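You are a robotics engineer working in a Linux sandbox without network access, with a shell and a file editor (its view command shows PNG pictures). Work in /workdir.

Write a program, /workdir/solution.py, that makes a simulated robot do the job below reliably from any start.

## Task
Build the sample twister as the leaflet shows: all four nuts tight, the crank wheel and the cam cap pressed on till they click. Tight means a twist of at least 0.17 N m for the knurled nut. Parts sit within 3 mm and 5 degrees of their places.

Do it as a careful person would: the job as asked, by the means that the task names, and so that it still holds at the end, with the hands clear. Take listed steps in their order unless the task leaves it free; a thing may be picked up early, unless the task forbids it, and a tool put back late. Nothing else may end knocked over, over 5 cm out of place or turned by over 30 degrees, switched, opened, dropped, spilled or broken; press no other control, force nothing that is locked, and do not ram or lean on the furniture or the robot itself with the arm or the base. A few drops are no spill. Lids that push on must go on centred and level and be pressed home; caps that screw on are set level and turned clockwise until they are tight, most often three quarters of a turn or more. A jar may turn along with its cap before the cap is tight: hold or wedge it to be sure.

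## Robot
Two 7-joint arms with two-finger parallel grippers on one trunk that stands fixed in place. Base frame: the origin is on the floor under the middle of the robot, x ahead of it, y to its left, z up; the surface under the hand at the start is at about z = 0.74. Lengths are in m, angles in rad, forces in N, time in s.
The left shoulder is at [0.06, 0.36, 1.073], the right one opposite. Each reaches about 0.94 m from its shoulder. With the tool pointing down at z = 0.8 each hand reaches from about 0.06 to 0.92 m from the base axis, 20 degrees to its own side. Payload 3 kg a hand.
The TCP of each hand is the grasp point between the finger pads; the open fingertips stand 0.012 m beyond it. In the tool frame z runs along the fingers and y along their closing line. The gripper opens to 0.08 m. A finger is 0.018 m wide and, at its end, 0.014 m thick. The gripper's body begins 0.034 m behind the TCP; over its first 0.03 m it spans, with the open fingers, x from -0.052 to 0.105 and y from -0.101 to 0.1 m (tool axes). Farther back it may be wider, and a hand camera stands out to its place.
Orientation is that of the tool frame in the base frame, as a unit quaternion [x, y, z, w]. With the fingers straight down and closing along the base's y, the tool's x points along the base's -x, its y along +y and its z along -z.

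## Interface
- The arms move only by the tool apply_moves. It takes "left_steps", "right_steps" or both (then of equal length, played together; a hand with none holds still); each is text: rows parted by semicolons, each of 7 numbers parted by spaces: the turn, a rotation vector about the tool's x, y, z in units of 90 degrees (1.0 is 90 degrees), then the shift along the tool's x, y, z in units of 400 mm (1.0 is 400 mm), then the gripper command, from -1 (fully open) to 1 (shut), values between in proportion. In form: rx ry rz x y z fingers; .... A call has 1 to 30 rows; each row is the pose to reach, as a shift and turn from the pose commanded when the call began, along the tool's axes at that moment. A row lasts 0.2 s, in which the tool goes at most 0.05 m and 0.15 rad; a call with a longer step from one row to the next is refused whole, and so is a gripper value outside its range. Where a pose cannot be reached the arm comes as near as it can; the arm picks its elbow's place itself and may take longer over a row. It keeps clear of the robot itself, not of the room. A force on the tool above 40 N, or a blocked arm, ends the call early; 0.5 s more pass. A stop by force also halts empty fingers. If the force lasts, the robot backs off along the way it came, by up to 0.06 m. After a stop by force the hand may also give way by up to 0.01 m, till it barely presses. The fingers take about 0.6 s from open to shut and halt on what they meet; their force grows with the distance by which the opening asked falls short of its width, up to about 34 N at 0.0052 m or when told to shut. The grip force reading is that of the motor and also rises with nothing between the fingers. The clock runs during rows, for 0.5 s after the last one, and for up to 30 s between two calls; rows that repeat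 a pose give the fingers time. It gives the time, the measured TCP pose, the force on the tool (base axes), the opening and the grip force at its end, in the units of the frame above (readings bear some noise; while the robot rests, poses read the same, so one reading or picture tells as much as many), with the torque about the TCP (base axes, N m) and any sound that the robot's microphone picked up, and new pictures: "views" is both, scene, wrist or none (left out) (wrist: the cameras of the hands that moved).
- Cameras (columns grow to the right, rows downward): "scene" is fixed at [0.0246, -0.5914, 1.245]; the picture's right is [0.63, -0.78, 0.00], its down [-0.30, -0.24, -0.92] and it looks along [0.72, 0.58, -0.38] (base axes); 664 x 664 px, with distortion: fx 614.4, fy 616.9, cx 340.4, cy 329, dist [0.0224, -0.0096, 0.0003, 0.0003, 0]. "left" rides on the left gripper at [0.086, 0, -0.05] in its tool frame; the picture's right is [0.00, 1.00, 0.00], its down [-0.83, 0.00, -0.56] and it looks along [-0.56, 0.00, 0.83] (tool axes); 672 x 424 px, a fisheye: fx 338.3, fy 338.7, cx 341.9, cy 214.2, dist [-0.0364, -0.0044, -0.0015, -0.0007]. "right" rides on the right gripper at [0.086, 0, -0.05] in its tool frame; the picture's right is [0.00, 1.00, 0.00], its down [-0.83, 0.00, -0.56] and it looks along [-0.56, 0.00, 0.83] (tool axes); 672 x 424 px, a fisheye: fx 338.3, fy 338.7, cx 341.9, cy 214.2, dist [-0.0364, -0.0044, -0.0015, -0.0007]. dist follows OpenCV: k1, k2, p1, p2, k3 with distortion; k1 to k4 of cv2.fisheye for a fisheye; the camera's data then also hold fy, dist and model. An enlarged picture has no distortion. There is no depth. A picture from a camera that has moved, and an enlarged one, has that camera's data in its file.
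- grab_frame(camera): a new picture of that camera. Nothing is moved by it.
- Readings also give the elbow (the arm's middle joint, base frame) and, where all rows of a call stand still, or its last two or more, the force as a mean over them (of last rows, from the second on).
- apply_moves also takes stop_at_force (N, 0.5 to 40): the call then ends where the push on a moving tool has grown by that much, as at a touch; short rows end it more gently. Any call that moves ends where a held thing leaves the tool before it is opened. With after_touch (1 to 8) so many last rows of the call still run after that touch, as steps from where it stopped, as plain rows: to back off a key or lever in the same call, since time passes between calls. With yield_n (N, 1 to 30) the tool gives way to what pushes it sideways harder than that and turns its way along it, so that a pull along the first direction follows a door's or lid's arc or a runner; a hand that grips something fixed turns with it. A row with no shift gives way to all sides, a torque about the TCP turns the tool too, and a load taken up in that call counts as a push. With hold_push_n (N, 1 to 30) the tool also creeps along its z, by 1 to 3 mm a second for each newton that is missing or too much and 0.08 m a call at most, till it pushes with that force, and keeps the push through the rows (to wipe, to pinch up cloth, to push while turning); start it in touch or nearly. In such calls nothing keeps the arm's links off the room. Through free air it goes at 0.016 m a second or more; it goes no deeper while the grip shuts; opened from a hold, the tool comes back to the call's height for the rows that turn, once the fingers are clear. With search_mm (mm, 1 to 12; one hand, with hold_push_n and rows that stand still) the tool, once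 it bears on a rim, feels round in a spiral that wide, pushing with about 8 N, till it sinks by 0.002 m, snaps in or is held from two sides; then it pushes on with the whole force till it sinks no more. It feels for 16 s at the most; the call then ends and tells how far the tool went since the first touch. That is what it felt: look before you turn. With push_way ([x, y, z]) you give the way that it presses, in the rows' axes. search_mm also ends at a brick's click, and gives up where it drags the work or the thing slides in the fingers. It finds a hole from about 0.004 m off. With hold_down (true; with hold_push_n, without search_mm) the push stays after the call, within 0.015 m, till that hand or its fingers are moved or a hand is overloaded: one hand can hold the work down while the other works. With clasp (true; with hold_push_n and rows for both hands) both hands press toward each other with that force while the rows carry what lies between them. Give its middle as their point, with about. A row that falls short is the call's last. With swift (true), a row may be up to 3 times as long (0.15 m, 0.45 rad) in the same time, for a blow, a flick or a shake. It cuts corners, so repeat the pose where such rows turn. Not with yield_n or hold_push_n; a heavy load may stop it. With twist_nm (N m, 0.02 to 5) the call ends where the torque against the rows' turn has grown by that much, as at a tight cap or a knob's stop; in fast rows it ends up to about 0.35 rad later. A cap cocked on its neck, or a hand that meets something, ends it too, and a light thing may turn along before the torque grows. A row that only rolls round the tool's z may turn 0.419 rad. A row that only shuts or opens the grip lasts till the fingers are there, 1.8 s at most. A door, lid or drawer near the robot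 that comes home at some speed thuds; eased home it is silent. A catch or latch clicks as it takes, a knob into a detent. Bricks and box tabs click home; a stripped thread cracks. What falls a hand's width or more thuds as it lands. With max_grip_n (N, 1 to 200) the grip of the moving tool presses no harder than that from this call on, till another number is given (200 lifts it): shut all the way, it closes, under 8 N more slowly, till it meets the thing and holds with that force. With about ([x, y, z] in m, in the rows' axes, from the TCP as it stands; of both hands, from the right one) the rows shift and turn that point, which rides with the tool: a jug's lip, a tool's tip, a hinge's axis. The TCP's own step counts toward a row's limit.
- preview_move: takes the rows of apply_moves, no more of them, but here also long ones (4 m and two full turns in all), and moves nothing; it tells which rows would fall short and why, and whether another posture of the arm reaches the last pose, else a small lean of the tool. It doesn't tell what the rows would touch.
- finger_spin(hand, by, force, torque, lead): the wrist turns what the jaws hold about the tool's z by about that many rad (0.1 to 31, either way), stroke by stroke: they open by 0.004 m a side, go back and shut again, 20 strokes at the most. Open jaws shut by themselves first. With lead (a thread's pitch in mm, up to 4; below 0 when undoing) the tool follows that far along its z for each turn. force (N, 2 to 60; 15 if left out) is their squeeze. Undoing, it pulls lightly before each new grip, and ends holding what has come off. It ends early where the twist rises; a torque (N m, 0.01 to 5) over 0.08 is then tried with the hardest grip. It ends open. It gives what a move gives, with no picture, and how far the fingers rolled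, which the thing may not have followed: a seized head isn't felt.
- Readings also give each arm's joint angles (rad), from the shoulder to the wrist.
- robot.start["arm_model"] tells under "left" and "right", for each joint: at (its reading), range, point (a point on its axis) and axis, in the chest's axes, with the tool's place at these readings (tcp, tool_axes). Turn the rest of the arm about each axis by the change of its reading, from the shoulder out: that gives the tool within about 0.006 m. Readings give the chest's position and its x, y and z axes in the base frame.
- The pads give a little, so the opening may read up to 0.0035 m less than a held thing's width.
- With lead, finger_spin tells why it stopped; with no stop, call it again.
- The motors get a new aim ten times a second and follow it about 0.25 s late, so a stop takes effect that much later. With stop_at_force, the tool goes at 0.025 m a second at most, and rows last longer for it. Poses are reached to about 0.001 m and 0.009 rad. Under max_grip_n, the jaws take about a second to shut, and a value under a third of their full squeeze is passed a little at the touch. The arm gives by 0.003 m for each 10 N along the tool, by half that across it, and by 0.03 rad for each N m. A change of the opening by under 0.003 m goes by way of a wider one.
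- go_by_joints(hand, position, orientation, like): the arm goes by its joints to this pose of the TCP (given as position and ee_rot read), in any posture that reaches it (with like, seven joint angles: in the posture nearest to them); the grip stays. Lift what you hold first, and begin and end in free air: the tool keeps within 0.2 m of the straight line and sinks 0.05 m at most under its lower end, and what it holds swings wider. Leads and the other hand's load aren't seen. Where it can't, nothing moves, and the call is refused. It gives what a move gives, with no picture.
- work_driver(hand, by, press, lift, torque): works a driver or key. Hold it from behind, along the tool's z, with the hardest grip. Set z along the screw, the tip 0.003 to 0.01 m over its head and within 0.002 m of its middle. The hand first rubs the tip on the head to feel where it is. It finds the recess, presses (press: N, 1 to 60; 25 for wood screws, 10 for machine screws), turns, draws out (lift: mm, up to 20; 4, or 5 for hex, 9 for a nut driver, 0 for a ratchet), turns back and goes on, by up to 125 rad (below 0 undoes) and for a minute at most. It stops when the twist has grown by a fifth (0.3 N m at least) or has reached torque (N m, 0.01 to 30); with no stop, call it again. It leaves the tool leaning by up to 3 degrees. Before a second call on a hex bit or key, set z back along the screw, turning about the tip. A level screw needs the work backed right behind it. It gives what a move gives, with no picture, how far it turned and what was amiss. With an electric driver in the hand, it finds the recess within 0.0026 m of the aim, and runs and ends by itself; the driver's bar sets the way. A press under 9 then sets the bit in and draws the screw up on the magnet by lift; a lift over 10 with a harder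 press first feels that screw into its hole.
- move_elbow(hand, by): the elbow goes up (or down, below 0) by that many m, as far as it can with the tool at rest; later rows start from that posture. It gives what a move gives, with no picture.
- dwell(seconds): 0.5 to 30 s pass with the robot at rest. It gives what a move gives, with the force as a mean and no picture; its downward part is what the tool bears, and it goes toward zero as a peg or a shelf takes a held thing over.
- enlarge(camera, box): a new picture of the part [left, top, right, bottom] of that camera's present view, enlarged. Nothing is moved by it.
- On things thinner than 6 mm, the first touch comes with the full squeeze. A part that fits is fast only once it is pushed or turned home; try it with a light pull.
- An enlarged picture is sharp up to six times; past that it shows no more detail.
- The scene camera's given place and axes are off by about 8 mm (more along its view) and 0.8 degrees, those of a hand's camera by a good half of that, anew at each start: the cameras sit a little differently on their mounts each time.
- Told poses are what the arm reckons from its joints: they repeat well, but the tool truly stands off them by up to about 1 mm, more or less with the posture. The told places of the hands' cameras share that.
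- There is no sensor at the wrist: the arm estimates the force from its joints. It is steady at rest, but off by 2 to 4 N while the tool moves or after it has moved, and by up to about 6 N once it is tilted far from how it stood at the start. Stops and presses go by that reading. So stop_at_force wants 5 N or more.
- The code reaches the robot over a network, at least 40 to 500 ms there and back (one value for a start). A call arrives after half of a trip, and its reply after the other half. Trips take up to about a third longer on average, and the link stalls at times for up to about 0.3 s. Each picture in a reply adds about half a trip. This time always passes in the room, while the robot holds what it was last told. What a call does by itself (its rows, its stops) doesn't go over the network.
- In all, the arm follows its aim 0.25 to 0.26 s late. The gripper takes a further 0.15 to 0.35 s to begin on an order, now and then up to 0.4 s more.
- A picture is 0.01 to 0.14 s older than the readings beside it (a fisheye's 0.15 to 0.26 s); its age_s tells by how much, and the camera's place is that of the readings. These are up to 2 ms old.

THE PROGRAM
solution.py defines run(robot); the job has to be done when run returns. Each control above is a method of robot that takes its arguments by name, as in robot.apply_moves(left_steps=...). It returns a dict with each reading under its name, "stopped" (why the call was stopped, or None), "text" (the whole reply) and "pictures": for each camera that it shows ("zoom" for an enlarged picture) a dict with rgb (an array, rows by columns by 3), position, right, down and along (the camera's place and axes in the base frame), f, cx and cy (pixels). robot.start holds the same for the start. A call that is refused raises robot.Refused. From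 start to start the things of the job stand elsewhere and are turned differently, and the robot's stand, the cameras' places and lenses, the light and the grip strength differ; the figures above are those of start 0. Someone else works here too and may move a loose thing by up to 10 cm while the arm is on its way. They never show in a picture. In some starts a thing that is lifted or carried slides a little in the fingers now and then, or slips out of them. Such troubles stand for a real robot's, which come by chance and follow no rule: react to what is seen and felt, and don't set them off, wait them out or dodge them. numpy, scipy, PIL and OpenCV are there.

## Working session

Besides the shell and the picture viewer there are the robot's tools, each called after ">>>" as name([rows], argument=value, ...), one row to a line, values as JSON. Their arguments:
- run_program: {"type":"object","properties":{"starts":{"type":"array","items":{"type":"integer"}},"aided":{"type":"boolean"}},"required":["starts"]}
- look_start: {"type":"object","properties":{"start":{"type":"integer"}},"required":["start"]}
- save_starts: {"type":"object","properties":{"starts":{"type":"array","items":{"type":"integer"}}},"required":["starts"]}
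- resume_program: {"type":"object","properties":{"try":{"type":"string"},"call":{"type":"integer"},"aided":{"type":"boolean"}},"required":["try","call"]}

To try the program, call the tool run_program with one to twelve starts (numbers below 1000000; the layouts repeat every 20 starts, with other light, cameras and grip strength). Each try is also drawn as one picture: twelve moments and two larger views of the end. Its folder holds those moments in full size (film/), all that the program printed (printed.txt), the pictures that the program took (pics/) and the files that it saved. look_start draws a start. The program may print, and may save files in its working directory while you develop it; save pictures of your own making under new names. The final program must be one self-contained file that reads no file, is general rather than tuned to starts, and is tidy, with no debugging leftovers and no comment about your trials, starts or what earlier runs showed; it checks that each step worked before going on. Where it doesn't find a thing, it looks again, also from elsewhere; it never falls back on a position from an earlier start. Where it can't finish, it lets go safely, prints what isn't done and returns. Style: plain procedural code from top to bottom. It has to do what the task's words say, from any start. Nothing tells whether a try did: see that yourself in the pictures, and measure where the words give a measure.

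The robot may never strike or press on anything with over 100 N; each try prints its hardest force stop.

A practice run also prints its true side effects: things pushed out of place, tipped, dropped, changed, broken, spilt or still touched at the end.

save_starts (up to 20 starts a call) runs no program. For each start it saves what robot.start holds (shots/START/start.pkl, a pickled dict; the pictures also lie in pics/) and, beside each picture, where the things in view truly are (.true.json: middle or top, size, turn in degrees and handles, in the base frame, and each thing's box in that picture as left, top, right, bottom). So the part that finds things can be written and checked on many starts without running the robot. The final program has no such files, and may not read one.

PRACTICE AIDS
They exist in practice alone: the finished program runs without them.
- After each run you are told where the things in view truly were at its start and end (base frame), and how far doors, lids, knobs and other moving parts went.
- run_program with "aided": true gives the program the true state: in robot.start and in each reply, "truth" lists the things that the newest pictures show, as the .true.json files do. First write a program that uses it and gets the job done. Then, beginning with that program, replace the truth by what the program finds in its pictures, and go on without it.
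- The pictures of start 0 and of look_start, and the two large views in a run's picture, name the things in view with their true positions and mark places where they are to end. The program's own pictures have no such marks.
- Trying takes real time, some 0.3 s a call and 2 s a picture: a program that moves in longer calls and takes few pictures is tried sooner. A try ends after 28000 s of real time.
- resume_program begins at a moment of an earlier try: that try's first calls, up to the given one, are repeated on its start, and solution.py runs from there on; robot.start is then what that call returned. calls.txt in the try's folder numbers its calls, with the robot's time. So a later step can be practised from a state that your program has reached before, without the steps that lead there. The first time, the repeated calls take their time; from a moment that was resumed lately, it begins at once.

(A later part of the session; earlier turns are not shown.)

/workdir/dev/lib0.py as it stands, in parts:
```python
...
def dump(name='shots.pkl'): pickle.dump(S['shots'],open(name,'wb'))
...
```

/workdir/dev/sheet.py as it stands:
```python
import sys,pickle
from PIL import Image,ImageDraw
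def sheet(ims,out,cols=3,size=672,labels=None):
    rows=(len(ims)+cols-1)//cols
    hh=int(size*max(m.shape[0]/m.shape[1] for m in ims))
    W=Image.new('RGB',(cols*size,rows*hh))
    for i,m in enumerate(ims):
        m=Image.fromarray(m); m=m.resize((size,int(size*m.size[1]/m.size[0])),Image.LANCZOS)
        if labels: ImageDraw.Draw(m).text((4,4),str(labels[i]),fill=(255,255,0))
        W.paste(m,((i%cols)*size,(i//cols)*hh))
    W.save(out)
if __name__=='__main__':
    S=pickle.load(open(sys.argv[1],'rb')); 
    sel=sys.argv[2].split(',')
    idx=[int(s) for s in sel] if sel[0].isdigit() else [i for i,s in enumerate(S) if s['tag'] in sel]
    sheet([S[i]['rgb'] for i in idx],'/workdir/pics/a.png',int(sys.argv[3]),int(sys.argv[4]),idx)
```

View /workdir/pics/a.png

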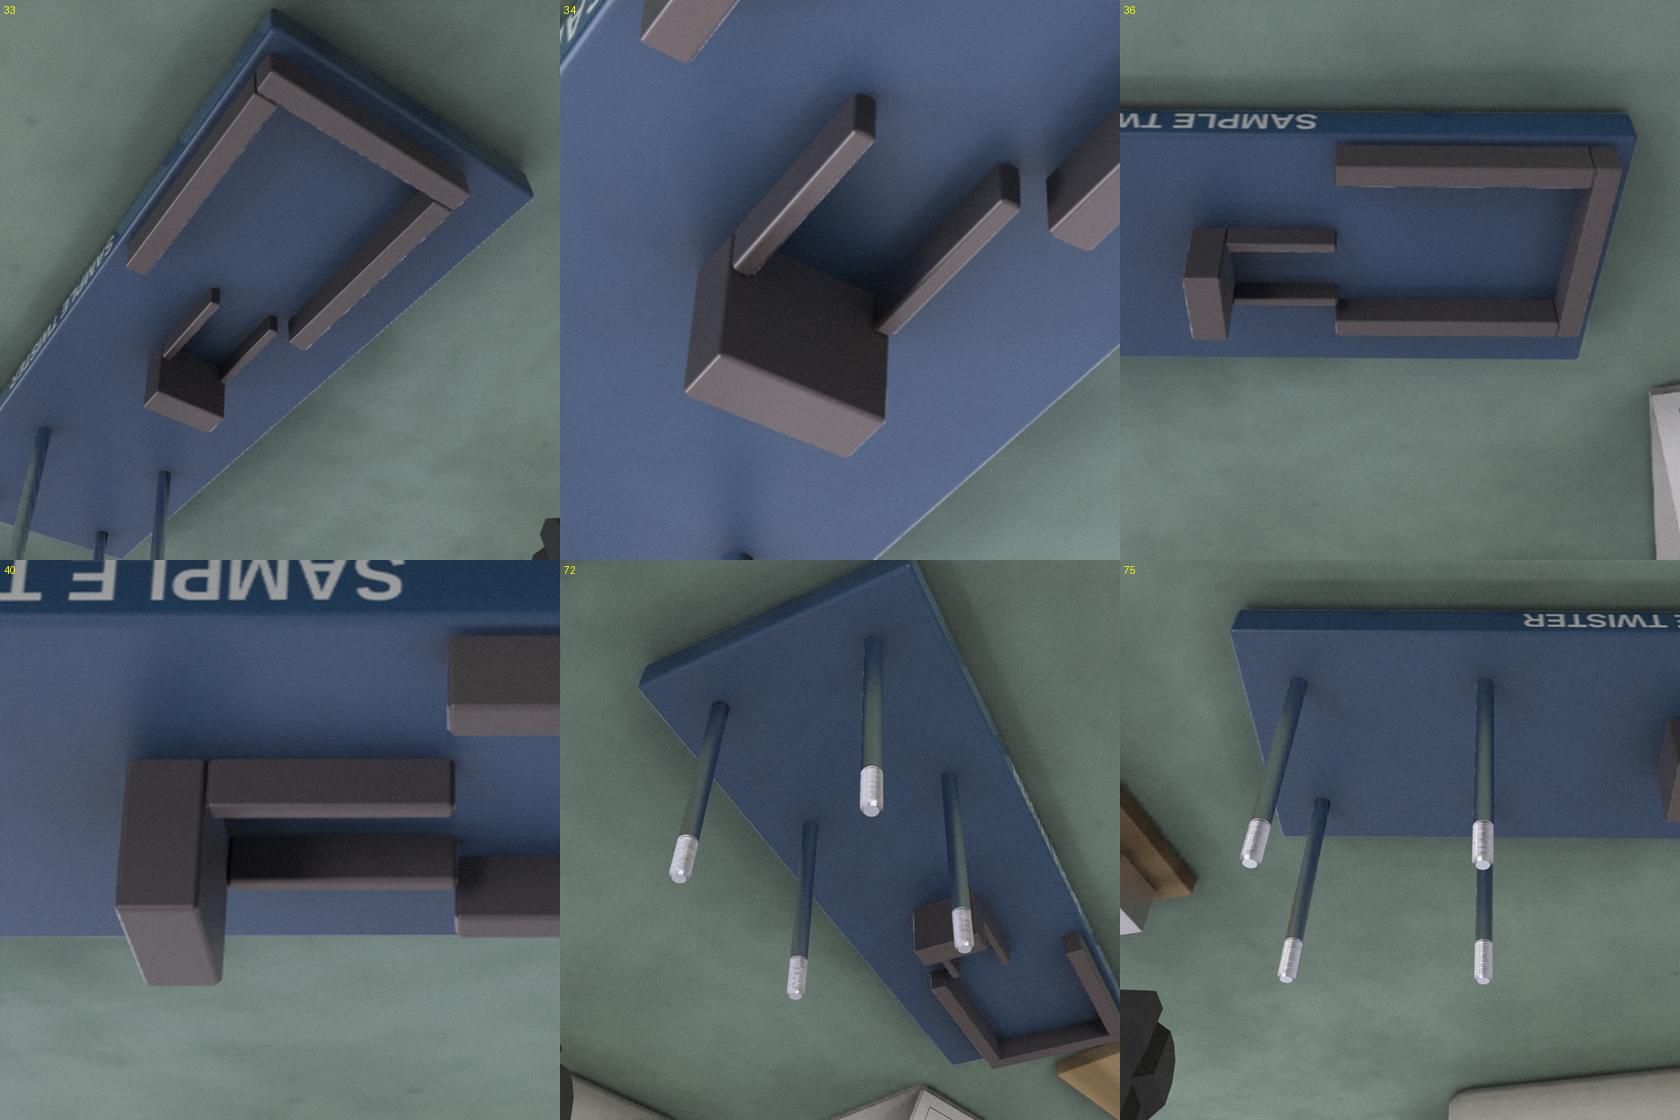

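```bash
cd /workdir/dev; cat > geo.py <<'E'
import numpy as np, cv2
from scipy.spatial.transform import Rotation as Rot
def pose(p=(0,0,0),R=None):
    T=np.eye(4); T[:3,3]=p
    if R is not None: T[:3,:3]=R
    return T
def rot(ax,a): return Rot.from_euler(ax,a,degrees=True).as_matrix()
def twist(v): return pose(v[:3],Rot.from_rotvec(np.radians(v[3:])).as_matrix())
def app(T,P): return P@T[:3,:3].T+T[:3,3]
inv=np.linalg.inv
def box(x0,x1,y0,y1,z0,z1): return ('box',np.array([x0,y0,z0],float),np.array([x1,y1,z1],float),0)
def rod(a,b,r): return ('rod',np.array(a,float),np.array(b,float),r)
def side(a,b,r): return ('side',np.array(a,float),np.array(b,float),r)
def rim(c,n,r): return ('rim',np.array(c,float),np.array(n,float),r)
def line(a,b): return ('line',np.array(a,float),np.array(b,float),0)
def rect(x0,x1,y0,y1,z): return [line((x0,y0,z),(x1,y0,z)),line((x1,y0,z),(x1,y1,z)),line((x1,y1,z),(x0,y1,z)),line((x0,y1,z),(x0,y0,z))]
def across(n):
    u=np.cross(n,[0,0,1.] if abs(n[2])<0.9 else [1.,0,0]); u/=np.linalg.norm(u); return u,np.cross(n,u)
def outline(edges,eye,N=14):
    P=[];D=[];I=[]
    def seg(a,b):
        t=(np.arange(N)+0.5)/N*0.84+0.08
        P.append(a+t[:,None]*(b-a)); D.append(np.tile((b-a)/np.linalg.norm(b-a),(N,1)))
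    def circ(c,n,r):
        u,v=across(n); t=np.arange(2*N)[:,None]*np.pi/N
        P.append(c+r*(np.cos(t)*u+np.sin(t)*v)); D.append(np.cos(t)*v-np.sin(t)*u)
    for k,a,b,r in edges:
        if k=='line': seg(a,b)
        elif k=='rim': circ(a,b,r)
        elif k=='box':
            for i in range(3):
                j,l=(i+1)%3,(i+2)%3
                for s in (a,b):
                    for t in (a,b):
                        p=a.copy(); p[j]=s[j]; p[l]=t[l]; q=p.copy(); q[i]=b[i]; seg(p,q)
        else:
            n=(b-a)/np.linalg.norm(b-a); w=eye-a-n*((eye-a)@n); d=np.linalg.norm(w); w/=d
            c=min(r/d,0.99)
            for s in (1,-1):
                o=r*(c*w+s*np.sqrt(1-c*c)*np.cross(n,w)); seg(a+o,b+o)
            if k=='rod': circ(a,n,r); circ(b,n,r)
    return np.vstack(P),np.vstack(D)
def hidden(solids,P,eye,m=0.25):
    V=eye-P; L=np.linalg.norm(V,axis=1); V=V/L[:,None]; V[np.abs(V)<1e-9]=1e-9
    out=np.zeros(len(P),bool)
    for k,a,b,r in solids:
        if k=='box':
            t0=(a+m-P)/V; t1=(b-m-P)/V
            lo=np.minimum(t0,t1).max(1); hi=np.maximum(t0,t1).min(1)
        elif k in('rod','side'):
            H=np.linalg.norm(b-a); n=(b-a)/H; s=(P-a)@n; v=V@n; v[np.abs(v)<1e-9]=1e-9
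            p=P-a-s[:,None]*n; w=V-v[:,None]*n
            A=(w*w).sum(1)+1e-12; B=(p*w).sum(1); C=(p*p).sum(1)-(r-m)**2; q=B*B-A*C
            sq=np.sqrt(np.maximum(q,0)); t0=(m-s)/v; t1=(H-m-s)/v
            lo=np.maximum((-B-sq)/A,np.minimum(t0,t1)); hi=np.minimum((-B+sq)/A,np.maximum(t0,t1)); hi[q<=0]=-1
        else: continue
        out|=(hi>np.maximum(lo,0))&(lo<L)
    return out
def project(pic,C):
    if 'dist' in pic and pic.get('model')=='fisheye':
        r=np.hypot(C[:,0],C[:,1])+1e-9; th=np.arctan2(r,C[:,2]); k=pic['dist']; t2=th*th
        s=th*(1+t2*(k[0]+t2*(k[1]+t2*(k[2]+t2*k[3]))))/r
    else: s=1/np.maximum(C[:,2],1e-3)
    return np.c_[pic['cx']+pic['f']*s*C[:,0],pic['cy']+pic.get('fy',pic['f'])*s*C[:,1]]
def told(pic):
    U,_,Vt=np.linalg.svd(np.c_[pic['right'],pic['down'],pic['along']])
    return pose(np.array(pic['position'])*1000,U@Vt)
def prep(pic):
    if 'img' not in pic: pic['img']=cv2.GaussianBlur(np.sqrt(pic['rgb'].astype(np.float32)+4)*16,(0,0),1.0)
    return pic['img']
def find_edges(pic,uv,nrm,reach):
    img=prep(pic); k=np.arange(-reach-1,reach+2,dtype=np.float32); tan=np.c_[-nrm[:,1],nrm[:,0]]
    prof=0
    for s in (-2,0,2):
        X=(uv+s*tan)[:,None,:]+k[None,:,None]*nrm[:,None,:]
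        prof=prof+cv2.remap(img,X[...,0].astype(np.float32),X[...,1].astype(np.float32),cv2.INTER_LINEAR,borderMode=cv2.BORDER_REPLICATE)/3
    g=np.linalg.norm(prof[:,2:]-prof[:,:-2],axis=2)/2; k=k[1:-1]
    peak=np.zeros_like(g,bool); peak[:,1:-1]=(g[:,1:-1]>=g[:,2:])&(g[:,1:-1]>g[:,:-2])
    sc=np.where(peak,np.sqrt(g)*np.exp(-0.5*(k/(0.7*reach))**2),0); i=np.clip(sc.argmax(1),1,len(k)-2); j=np.arange(len(g))
    a,b,c=g[j,i-1],g[j,i],g[j,i+1]
    off=k[i]+np.clip(0.5*(a-c)/np.minimum(a-2*b+c,-1e-6),-0.5,0.5)
    return off,np.where(sc[j,i]>0,b,0)
E
cat > dims.py <<'E'
import pickle,sys,json
from geo import *
from scipy.optimize import least_squares
from sheet import sheet
X,Y,Z=np.eye(3)
def m_bed(d):
    h=d['h']
    s=[box(-145,145,-52,52,0,h),box(d['ex0'],d['ex1'],d['ay0'],d['by1'],h,d['rh']),box(d['ex1'],d['rx'],d['ay0'],d['ay1'],h,d['rh']),box(d['ex1'],d['rx'],d['by0'],d['by1'],h,d['rh']),
       box(d['ax0'],d['ax1'],-d['cw'],d['cw'],h,d['ah']),box(d['cx'],d['ax0'],-d['cw'],-d['ci'],h,d['ch']),box(d['cx'],d['ax0'],d['ci'],d['cw'],h,d['ch'])]
    e=list(s)
    for x in (d['s0'],d['s1']):
        for y in (-d['sy'],d['sy']):
            s.append(rod((x,y,h),(x,y,95),d['sr'])); e+= [side((x,y,h),(x,y,78),d['sr']),side((x,y,84),(x,y,93),d['sr']),rim((x,y,d['st']),Z,d['tr']),rim((x,y,d['th']),Z,d['sr'])]
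    return s,e
def m_block(d):
    w,l,h=d['w'],d['l'],d['h']
    s=[box(-w,w,-l,l,0,h)]
    e=rect(-w,w,-l,-d['n'],h)+rect(-w,w,d['n'],l,h)+rect(-w,w,-l,l,0)+[line((x,y,0),(x,y,h)) for x in(-w,w) for y in(-l,l)]+[rim((0,y,h),Z,d['hr']) for y in(-d['sy'],d['sy'])]
    return s,e
def m_cover(d):
    w,l,h=d['w'],d['l'],d['h']
    s=[box(-w,w,-l,l,0,h)]
    return s,s+[rim((0,y,h),Z,d['hr']) for y in(-d['sy'],d['sy'])]
def m_nut(d):
    s=[rod((0,0,d['b']),(0,0,d['h']-0.8),d['r'])]
    return s,s+[rim((0,0,d['h']),Z,d['hr'])]
def m_cap(d):
    s=[rod((0,0,0),(0,0,d['h1']),d['r'])]
    return s,s+[rim((0,0,d['h']),Z,d['tr'])]
def m_jaw(d):
    s=[box(-d['l'],d['l'],-d['w'],d['w'],0,d['h'])]; return s,s
def m_lever(d):
    s=[rod((0,0,0),(0,0,d['h']),d['r']),rod((0,-d['y0'],d['z']),(0,-d['y1'],d['z']),d['hr']),side((0,-15,d['z']),(0,-d['y0'],d['z']),d['nr'])]
    return s,s+[rim((d['ox'],d['oy'],d['h']),Z,d['br'])]
def m_slide(d):
    h=d['h']
    s=[box(-d['l'],d['l'],-d['w'],d['w'],0,h),box(d['jx0'],d['jx1'],d['jy0'],d['jy1'],h,d['jh']),box(-d['px'],d['px'],d['py0'],d['py1'],h,d['ph']),
       box(-d['px'],-d['qx'],d['qy'],d['jy0'],h,d['qh']),box(d['qx'],d['px'],d['qy'],d['jy0'],h,d['qh']),rod((d['x'],d['y'],h),(d['x'],d['y'],d['wh']),d['wr']),rod((d['x'],d['y'],h),(d['x'],d['y'],d['t1']),d['r'])]
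    return s,s+[rim((d['x'],d['y'],d['t']),Z,d['tr'])]
def m_shaft(d):
    z=d['z']; R=lambda a,b,r: rod((a,0,z),(b,0,z),r)
    s=[R(d['a'],d['b'],d['r']),R(d['b'],d['e'],d['er']),R(-d['b1'],-d['b0'],d['br']),R(d['b0'],d['b1'],d['br']),R(-d['f1'],-d['f0'],d['fr']),R(d['f0'],d['f1'],d['fr'])]
    return s,s
def m_wheel(d):
    z=d['z']
    s=[rod((0,0,z),(d['t'],0,z),d['r']),rod((d['t'],0,z),(d['ht'],0,z),d['hr']),rod((d['t'],d['ky'],d['kz']),(d['kl'],d['ky'],d['kz']),d['kr'])]
    return s,s+[rim((0,0,z),X,d['br'])]
def m_spring(d):
    s=[rod((-d['l'],0,d['z']),(d['l'],0,d['z']),d['r'])]; return s,s
P={
'bed':(m_bed,[826,53,740,-104],dict(h=12,ex0=-138.5,ex1=-130.5,ay0=-49.5,ay1=-41.5,by0=17.7,by1=25.7,rx=-53,rh=22,ax0=-17,ax1=-5,cw=14.5,ci=11,cx=-53,ah=36,ch=22,s0=60,s1=125,sy=30,sr=3,st=96,tr=1.9,th=81)),
'slide':(m_slide,[656,310,749,-90],dict(l=37.5,w=29,h=36,jx0=-30,jx1=37.5,jy0=12,jy1=29,jh=54,px=30,py0=-6,py1=-3,ph=38,qx=25.7,qy=-1.5,qh=41,x=0,y=-18,wh=39,wr=9,t1=64,t=65,r=4,tr=3)),
'jaw':(m_jaw,[746,310,749,-90],dict(l=25,w=6.5,h=16)),
'cap':(m_cap,[821,310,749,-90],dict(r=9,h1=14,h=16,tr=7)),
'lever':(m_lever,[806.5,425,749,-90],dict(r=15,h=14,y0=26,y1=66,z=7,hr=7,nr=4.5,ox=0,oy=0,br=4.8)),
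'spring':(m_spring,[647,435,749,-90],dict(l=16,z=10,r=10)),
'block':(m_block,[721,-242,749,-90],dict(w=10,l=42,h=44,n=13,hr=3.4,sy=30)),
'cover':(m_cover,[828,-242,749,-90],dict(w=10,l=42,h=22,hr=3.4,sy=30)),
'nut':(m_nut,[731,-307,749,-90],dict(b=5,h=16,r=12.4,hr=3.5)),
'shaft':(m_shaft,[631,-268.5,749,-90],dict(z=15.5,a=-64,b=62,e=77.5,r=7,er=4,b0=24,b1=42,br=12.5,f0=18,f1=22,fr=15.5)),
'wheel':(m_wheel,[749,-363,749,-90],dict(z=29,t=14,r=29,ht=17,hr=8,ky=0,kz=9,kl=44,kr=5.5,br=4.5)),
}
try:
    st=json.load(open('dims.json'))
except: st={'cam':{'left':[0]*6,'right':[0]*6},'obj':{}}
for k in P:
    if k not in st['obj']: st['obj'][k]={'p':list(P[k][1]),'d':dict(P[k][2])}
S=pickle.load(open('/workdir/runs/004_start0/shots.pkl','rb'))
def name(s): return 'bed' if s['tag'].startswith('bed') else s['tag']
def Tobj(k,st): p=st['obj'][k]['p']; return pose(p[:3],rot('z',p[3]))
def view(s,st):
    k=name(s); M=inv(told(s)@twist(st['cam'][s['hand']]))@Tobj(k,st); eye=inv(M)[:3,3]
    so,ed=P[k][0](st['obj'][k]['d']); p,d=outline(ed,eye); return M,eye,so,p,d
def match(s,st,reach):
    M,eye,so,p,d=view(s,st); uv=project(s,app(M,p)); t=project(s,app(M,p+0.1*d))-uv; t/=np.linalg.norm(t,axis=1)[:,None]+1e-9; n=np.c_[-t[:,1],t[:,0]]
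    ok=~hidden(so,p,eye)&(uv>5).all(1)&(uv<667).all(1)
    sc=s['f']/np.median(app(M,p)[:,2])
    off,g=find_edges(s,uv,n,max(3,int(reach*sc))); good=ok&(g>2.0)
    return dict(s=s,ok=ok,good=good,uv=uv,q=uv+off[:,None]*n,n=n,sc=sc,g=g)
def getset(st,keys,x=None):
    out=[]
    for i,k in enumerate(keys):
        c=st['cam'][k[1]] if k[0]=='cam' else st['obj'][k[0]]['p' if isinstance(k[1],int) else 'd']; j=k[-1]
        if x is not None: c[j]=float(x[i])
        out.append(c[j])
    return np.array(out,float)
def fit(objs,keys,reaches,prior=0.3):
    V=[s for s in S if name(s) in objs]
    for reach in reaches:
        ms=[match(s,st,reach) for s in V]; x0=getset(st,keys)
        def res(m):
            M,eye,so,p,d=view(m['s'],st); g=m['good']
            return ((project(m['s'],app(M,p[g]))-m['q'][g])*m['n'][g]).sum(1)/m['sc']
        r0=[res(m) for m in ms]; r=np.concatenate(r0); J=np.zeros((len(r),len(keys)))
        for i,k in enumerate(keys):
            x=x0.copy(); x[i]+=0.01; getset(st,keys,x)
            J[:,i]=(np.concatenate([res(m) if (k[0]==name(m['s']) or (k[0]=='cam' and k[1]==m['s']['hand'])) else q for m,q in zip(ms,r0)])-r)/0.01
        dx=np.zeros(len(keys))
        for it in range(10):
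            e=r+J@dx; w=1/(1+(e/(0.25*reach))**2)**2
            dx=-np.linalg.solve((J.T*w)@J+prior*np.eye(len(keys)),(J.T*w)@r)
        getset(st,keys,x0+dx)
    print(objs,'n',len(r),'med',np.median(np.abs(r+J@dx)).round(3))
def show(objs,idx=None,size=450,cols=4):
    ims=[]
    for i,s in enumerate(S):
        if name(s) in objs and (idx is None or i in idx):
            m=match(s,st,0.6); im=s['rgb'].copy()
            for u,g in zip(m['uv'][m['ok']],m['good'][m['ok']]): cv2.circle(im,tuple(int(v*16) for v in u),24,(0,255,0) if g else (255,0,0),-1,cv2.LINE_AA,4)
            ims.append(im)
    sheet(ims,'/workdir/pics/a.png',cols,size)
def save(): json.dump(st,open('dims.json','w'))
def pr(k): print(k,np.round(st['obj'][k]['p'],2),{a:round(b,2) for a,b in st['obj'][k]['d'].items()})
CK=lambda h:[('cam',h,i) for i in range(6)]
PK=lambda k,i=(0,1,3):[(k,j) for j in i]
DK=lambda k,skip=():[(k,j) for j in P[k][2] if j not in skip]
E
cat > t.py <<'E'
from dims import *
fit(['jaw','cap'],CK('left')+PK('jaw')+PK('cap',(0,1)),[6,6,6,5,4,3,2,1.5,1,1]); print(np.round(st['cam']['left'],2)); pr('jaw');pr('cap')
fit(['cover','nut','block'],CK('right')+PK('cover')+PK('block')+PK('nut',(0,1)),[6,6,6,5,4,3,2,1.5,1,1]); print(np.round(st['cam']['right'],2)); pr('cover');pr('nut'); pr('block')
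save()
show(['jaw','block','slide','shaft','wheel','lever','bed'],[3,5,6,13,36,42,44,46,47,66,71,75])
E
time python3 t.py
```

```text
['jaw', 'cap'] n 1203 med 0.155
[ -0.53   1.77 -17.65  -0.4   -0.22  -0.3 ]
jaw [745.92 309.1  749.   -89.9 ] {'l': 25, 'w': 6.5, 'h': 16}
cap [822.66 309.56 749.   -90.  ] {'r': 9, 'h1': 14, 'h': 16, 'tr': 7}
['cover', 'nut', 'block'] n 2937 med 0.17
[ 3.24  4.27 -9.85 -0.26 -0.57 -0.21]
cover [ 828.22 -241.89  749.    -90.21] {'w': 10, 'l': 42, 'h': 22, 'hr': 3.4, 'sy': 30}
nut [ 730.88 -306.85  749.    -90.  ] {'b': 5, 'h': 16, 'r': 12.4, 'hr': 3.5}
block [ 720.96 -241.6   749.    -90.2 ] {'w': 10, 'l': 42, 'h': 44, 'n': 13, 'hr': 3.4, 'sy': 30}
real	0m4.278s
user	0m3.843s
sys	0m0.433s
```

View /workdir/pics/a.png

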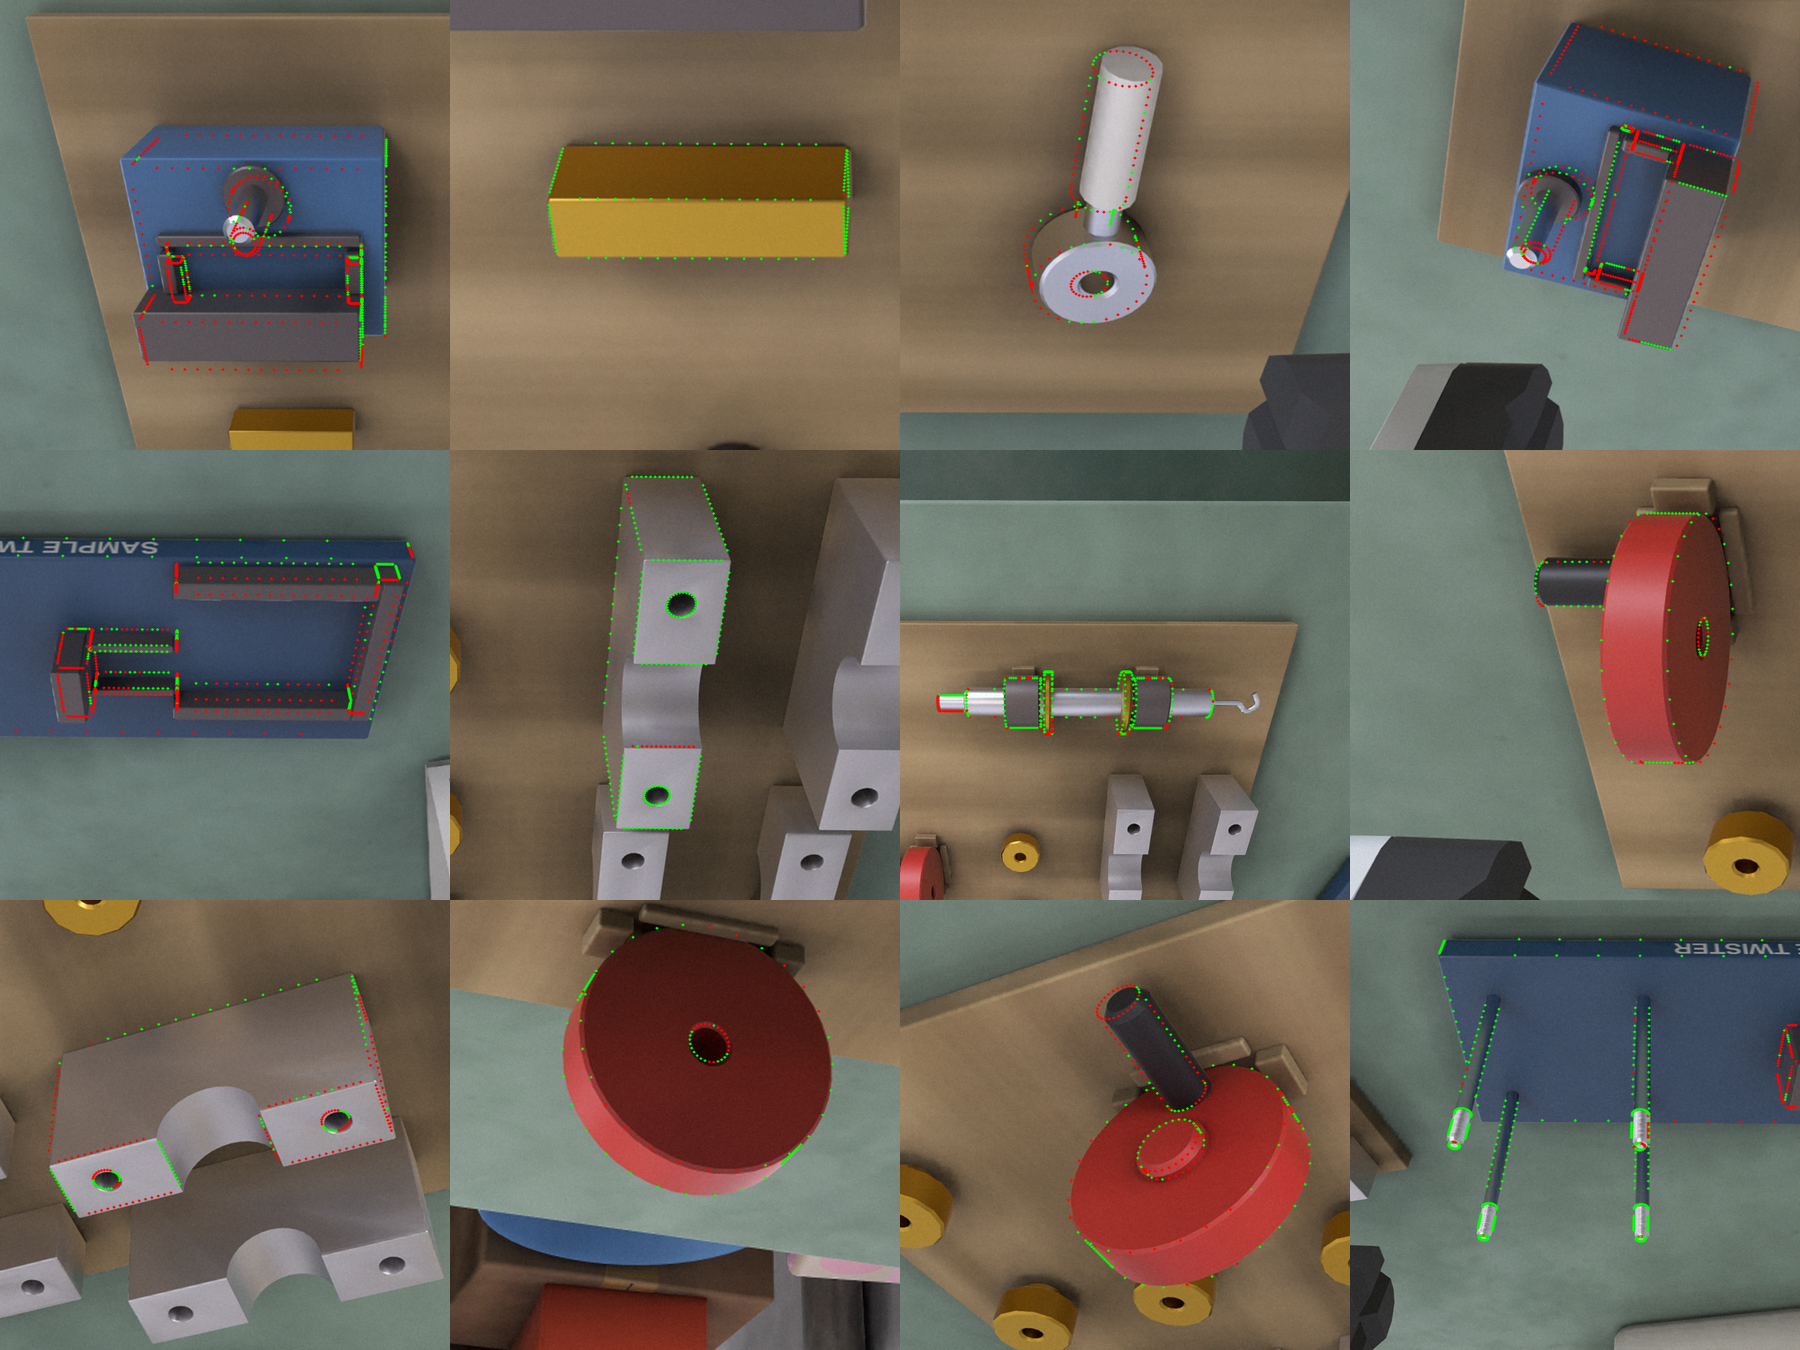

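```bash
cd /workdir/dev; python3 - <<'E'
s=open('dims.py').read()
s=s.replace("def name(s):","""last=None;vid=-1
for s_ in S:
    if last is None or np.abs(last-s_['tcp']).max()>1e-3: vid+=1
    last=s_['tcp']; s_['vid']=str(vid)
st.setdefault('view',{str(i):[0]*6 for i in range(vid+1)})
for h in st['cam']:
    if len(st['cam'][h])==6: st['cam'][h].append(0)
def name(s):""")
s=s.replace("M=inv(told(s)@twist(st['cam'][s['hand']]))@Tobj(k,st); eye=inv(M)[:3,3]","c=st['cam'][s['hand']]; v=st['view'][s['vid']]; M=inv(pose(v[:3])@told(s)@twist([0,0,0,*(np.array(v[3:])*0.1)])@twist(c[:6]))@Tobj(k,st); eye=inv(M)[:3,3]; M=np.diag([1+c[6]/100,1+c[6]/100,1,1])@M")
s=s.replace("c=st['cam'][k[1]] if k[0]=='cam' else","c=st[k[0]][k[1]] if k[0] in('cam','view') else")
s=s.replace("or (k[0]=='cam' and k[1]==m['s']['hand']))","or (k[0]=='cam' and k[1]==m['s']['hand']) or (k[0]=='view' and k[1]==m['s']['vid']))")
s=s.replace("dx=-np.linalg.solve((J.T*w)@J+prior*np.eye(len(keys)),(J.T*w)@r)","pv=np.array([10.0 if k[0]=='view' else 0 for k in keys]); dx=-np.linalg.solve((J.T*w)@J+np.diag(prior+pv),(J.T*w)@r+pv*x0)")
s+="""
def VK(h): return [('view',v,i) for v in sorted({s['vid'] for s in S if s['hand']==h and s['tag']!='leaflet'}) for i in range(6)]
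"""
open('dims.py','w').write(s)
E
cat > t.py <<'E'
from dims import *
L=['jaw','cap','slide','lever']; R=['cover','nut','block','wheel','shaft']
for k in ['slide','lever','wheel','shaft','bed']: fit([k],PK(k),[4,3,2,2]); 
pk=lambda L:sum([PK(k,(0,1) if k in('cap','nut') else (0,1,3)) for k in L],[])
fit(L,CK('left')+[('cam','left',6)]+pk(L),[3,2,2,1.5,1]); print(np.round(st['cam']['left'],2))
fit(R,CK('right')+[('cam','right',6)]+pk(R),[3,2,2,1.5,1]); print(np.round(st['cam']['right'],2))
fit(L+R+['bed'],CK('left')+[('cam','left',6)]+CK('right')+[('cam','right',6)]+pk(L+R+['bed'])+VK('left')+VK('right'),[2,1.5,1,1]); print(np.round(st['cam']['left'],2),np.round(st['cam']['right'],2))
for v in st['view']: print(v,np.round(st['view'][v],2))
for k in L+R+['bed']: pr(k)
save()
E
time python3 t.py
```

```text
['slide'] n 4353 med 0.466
['lever'] n 1109 med 0.305
['wheel'] n 852 med 0.455
['shaft'] n 1896 med 0.423
['bed'] n 11655 med 0.575
['jaw', 'cap', 'slide', 'lever'] n 6307 med 0.191
[  0.36   2.14 -12.17  -0.29  -0.45   0.53  -0.1 ]
['cover', 'nut', 'block', 'wheel', 'shaft'] n 5294 med 0.236
[  2.89   4.67 -10.7   -0.17  -0.51  -0.25   0.22]
['jaw', 'cap', 'slide', 'lever', 'cover', 'nut', 'block', 'wheel', 'shaft', 'bed'] n 22486 med 0.25
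[ -0.53   2.11 -11.11  -0.28  -0.27   0.33  -0.48] [ 2.62  4.09 -9.82 -0.25 -0.46 -0.37  0.12]
0 [0 0 0 0 0 0]
1 [ 0.1   0.   -0.01 -0.02 -0.02 -0.02]
2 [-0.1   0.07 -0.04 -0.01  0.03 -0.05]
3 [-0.02 -0.12  0.03 -0.07 -0.02  0.13]
4 [-0.27  0.16 -0.04  0.12  0.12 -0.04]
5 [ 0.22 -0.11  0.2  -0.1  -0.11 -0.05]
6 [ 0.06 -0.01  0.07  0.02  0.05 -0.04]
7 [-0.07  0.27 -0.18  0.14  0.03 -0.03]
8 [ 0.13  0.18  0.08 -0.05  0.11  0.03]
9 [-0.17 -0.35  0.06 -0.03 -0.19  0.06]
10 [ 0.1   0.1   0.11 -0.04  0.06  0.  ]
11 [ 0.26 -0.16 -0.05  0.05 -0.13 -0.05]
12 [ 0.2  -0.04  0.15 -0.05  0.09  0.06]
13 [-0.51  0.09  0.03  0.19  0.04  0.02]
14 [-0.08 -0.16  0.2  -0.12 -0.06  0.05]
15 [ 0.02  0.18  0.21 -0.14  0.04 -0.04]
16 [-0.09 -0.29 -0.12  0.1  -0.01 -0.01]
17 [ 0.01  0.01 -0.17  0.08 -0.01 -0.04]
18 [ 0.19  0.18  0.06 -0.08 -0.02  0.  ]
jaw [745.14 309.53 749.   -90.55] {'l': 25, 'w': 6.5, 'h': 16}
cap [820.2  309.18 749.   -90.  ] {'r': 9, 'h1': 14, 'h': 16, 'tr': 7}
slide [653.74 309.98 749.   -90.26] {'l': 37.5, 'w': 29, 'h': 36, 'jx0': -30, 'jx1': 37.5, 'jy0': 12, 'jy1': 29, 'jh': 54, 'px': 30, 'py0': -6, 'py1': -3, 'ph': 38, 'qx': 25.7, 'qy': -1.5, 'qh': 41, 'x': 0, 'y': -18, 'wh': 39, 'wr': 9, 't1': 64, 't': 65, 'r': 4, 'tr': 3}
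lever [805.67 424.81 749.   -90.45] {'r': 15, 'h': 14, 'y0': 26, 'y1': 66, 'z': 7, 'hr': 7, 'nr': 4.5, 'ox': 0, 'oy': 0, 'br': 4.8}
cover [ 827.98 -241.55  749.    -89.94] {'w': 10, 'l': 42, 'h': 22, 'hr': 3.4, 'sy': 30}
nut [ 730.88 -306.84  749.    -90.  ] {'b': 5, 'h': 16, 'r': 12.4, 'hr': 3.5}
block [ 720.76 -241.61  749.    -89.98] {'w': 10, 'l': 42, 'h': 44, 'n': 13, 'hr': 3.4, 'sy': 30}
wheel [ 749.36 -363.28  749.    -90.35] {'z': 29, 't': 14, 'r': 29, 'ht': 17, 'hr': 8, 'ky': 0, 'kz': 9, 'kl': 44, 'kr': 5.5, 'br': 4.5}
shaft [ 630.26 -269.34  749.    -90.02] {'z': 15.5, 'a': -64, 'b': 62, 'e': 77.5, 'r': 7, 'er': 4, 'b0': 24, 'b1': 42, 'br': 12.5, 'f0': 18, 'f1': 22, 'fr': 15.5}
bed [ 825.87   53.19  740.   -104.45] {'h': 12, 'ex0': -138.5, 'ex1': -130.5, 'ay0': -49.5, 'ay1': -41.5, 'by0': 17.7, 'by1': 25.7, 'rx': -53, 'rh': 22, 'ax0': -17, 'ax1': -5, 'cw': 14.5, 'ci': 11, 'cx': -53, 'ah': 36, 'ch': 22, 's0': 60, 's1': 125, 'sy': 30, 'sr': 3, 'st': 96, 'tr': 1.9, 'th': 81}
real	0m12.864s
user	0m14.605s
sys	0m0.495s
```

```bash
cd /workdir/dev; cat > t.py <<'E'
from dims import *
L=['jaw','cap','slide','lever']; R=['cover','nut','block','wheel','shaft']
pk=lambda L:sum([PK(k,(0,1) if k in('cap','nut') else (0,1,3)) for k in L],[])
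st['obj']['slide']['p']=[655.5,309.7,749,-90]; st['obj']['bed']['d']['ah']=39
for rep in range(2):
    fit(['slide'],PK('slide')+DK('slide'),[2.5,2,2,1.5,1.5,1,1] if rep==0 else [1,1,0.7],1)
    fit(['bed'],PK('bed')+DK('bed'),[2.5,2,2,1.5,1.5,1,1] if rep==0 else [1,1,0.7],1)
    for k in ['jaw','cap','lever','cover','nut','block','wheel','shaft']:
        fit([k],pk([k])+DK(k),[1.5,1,1,0.7],1)
    fit(L+R+['bed'],CK('left')+[('cam','left',6)]+CK('right')+[('cam','right',6)]+pk(L+R+['bed'])+VK('left')+VK('right'),[1,1,0.7,0.7]); print(np.round(st['cam']['left'],2),np.round(st['cam']['right'],2))
for v in st['view']: print(v,np.round(st['view'][v],2))
for k in L+R+['bed']: pr(k)
save()
show(['jaw','block','slide','shaft','wheel','lever','bed'],[3,23,6,13,36,34,44,40,47,66,71,75])
E
time python3 t.py | grep -v med
```

```text
[ -0.91   2.01 -11.44  -0.3   -0.19   0.21  -0.39] [  2.62   4.19 -10.21  -0.23  -0.46  -0.38   0.24]
[ -0.98   2.05 -11.69  -0.3   -0.18   0.19  -0.31] [  2.42   4.15 -10.37  -0.24  -0.42  -0.42   0.3 ]
0 [0 0 0 0 0 0]
1 [ 0.08  0.   -0.06  0.02 -0.02  0.01]
2 [-0.06  0.11 -0.02 -0.01  0.06 -0.05]
3 [ 0.04 -0.09 -0.02 -0.03 -0.01  0.13]
4 [-0.26  0.15 -0.1   0.13  0.13 -0.11]
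5 [ 0.05 -0.19  0.2  -0.11 -0.1   0.  ]
6 [0.15 0.02 0.1  0.   0.02 0.03]
7 [-0.07  0.1  -0.07  0.06 -0.01  0.  ]
8 [ 0.09  0.09  0.09 -0.05  0.06 -0.01]
9 [-0.08 -0.21  0.01 -0.01 -0.13 -0.01]
10 [ 0.1   0.13  0.01 -0.04  0.09 -0.01]
11 [ 0.23 -0.12 -0.06  0.05 -0.14  0.02]
12 [ 0.18 -0.04  0.13 -0.05  0.06  0.03]
13 [-0.45  0.16 -0.08  0.19  0.06  0.02]
14 [-0.09 -0.16  0.15 -0.11 -0.06  0.02]
15 [ 0.03  0.03  0.18 -0.1   0.03 -0.03]
16 [ 0.07 -0.16 -0.1   0.07 -0.1   0.04]
17 [-0.1  -0.    0.01  0.04  0.02 -0.05]
18 [ 0.09  0.18  0.05 -0.04  0.03 -0.04]
jaw [744.96 309.44 749.   -90.28] {'l': 24.74, 'w': 6.16, 'h': 15.5}
cap [820.63 309.35 749.   -90.  ] {'r': 8.93, 'h1': 13.52, 'h': 15.62, 'tr': 7.03}
slide [654.4  309.85 749.   -90.15] {'l': 37.31, 'w': 28.64, 'h': 35.54, 'jx0': -29.95, 'jx1': 37.22, 'jy0': 11.49, 'jy1': 28.98, 'jh': 51.2, 'px': 30.24, 'py0': -3.67, 'py1': -3.67, 'ph': 38.3, 'qx': 26.03, 'qy': -2.03, 'qh': 40.87, 'x': 0.1, 'y': -18.62, 'wh': 39.12, 'wr': 9.03, 't1': 64.02, 't': 64.06, 'r': 4.03, 'tr': 4.06}
lever [805.72 425.16 749.   -90.19] {'r': 15.03, 'h': 13.34, 'y0': 26.1, 'y1': 66.38, 'z': 7.11, 'hr': 6.96, 'nr': 4.51, 'ox': 0.02, 'oy': -0.07, 'br': 4.28}
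cover [ 828.   -241.41  749.    -89.92] {'w': 9.95, 'l': 41.94, 'h': 21.84, 'hr': 3.41, 'sy': 30.04}
nut [ 730.79 -306.72  749.    -90.  ] {'b': 5.54, 'h': 15.43, 'r': 12.18, 'hr': 3.26}
block [ 720.76 -241.58  749.    -89.93] {'w': 9.95, 'l': 42.06, 'h': 44.01, 'n': 13.35, 'hr': 3.42, 'sy': 30.06}
wheel [ 749.22 -363.74  749.    -89.99] {'z': 29.17, 't': 12.51, 'r': 29.09, 'ht': 17.34, 'hr': 7.09, 'ky': 0.2, 'kz': 9.21, 'kl': 43.45, 'kr': 4.84, 'br': 4.17}
shaft [ 630.18 -269.36  749.    -89.93] {'z': 15.07, 'a': -64.82, 'b': 62.07, 'e': 76.91, 'r': 7.09, 'er': 3.17, 'b0': 23.49, 'b1': 41.59, 'br': 12.96, 'f0': 18.0, 'f1': 21.7, 'fr': 15.4}
bed [ 825.45   53.29  740.   -104.11] {'h': 14.41, 'ex0': -139.09, 'ex1': -130.74, 'ay0': -48.49, 'ay1': -40.61, 'by0': 18.84, 'by1': 24.71, 'rx': -52.76, 'rh': 22.7, 'ax0': -17.54, 'ax1': -6.3, 'cw': 14.47, 'ci': 10.8, 'cx': -53.27, 'ah': 38.8, 'ch': 22.77, 's0': 59.72, 's1': 125.23, 'sy': 29.72, 'sr': 3.01, 'st': 95.79, 'tr': 1.89, 'th': 81.92}
real	0m34.421s
user	0m38.597s
sys	0m0.498s
```

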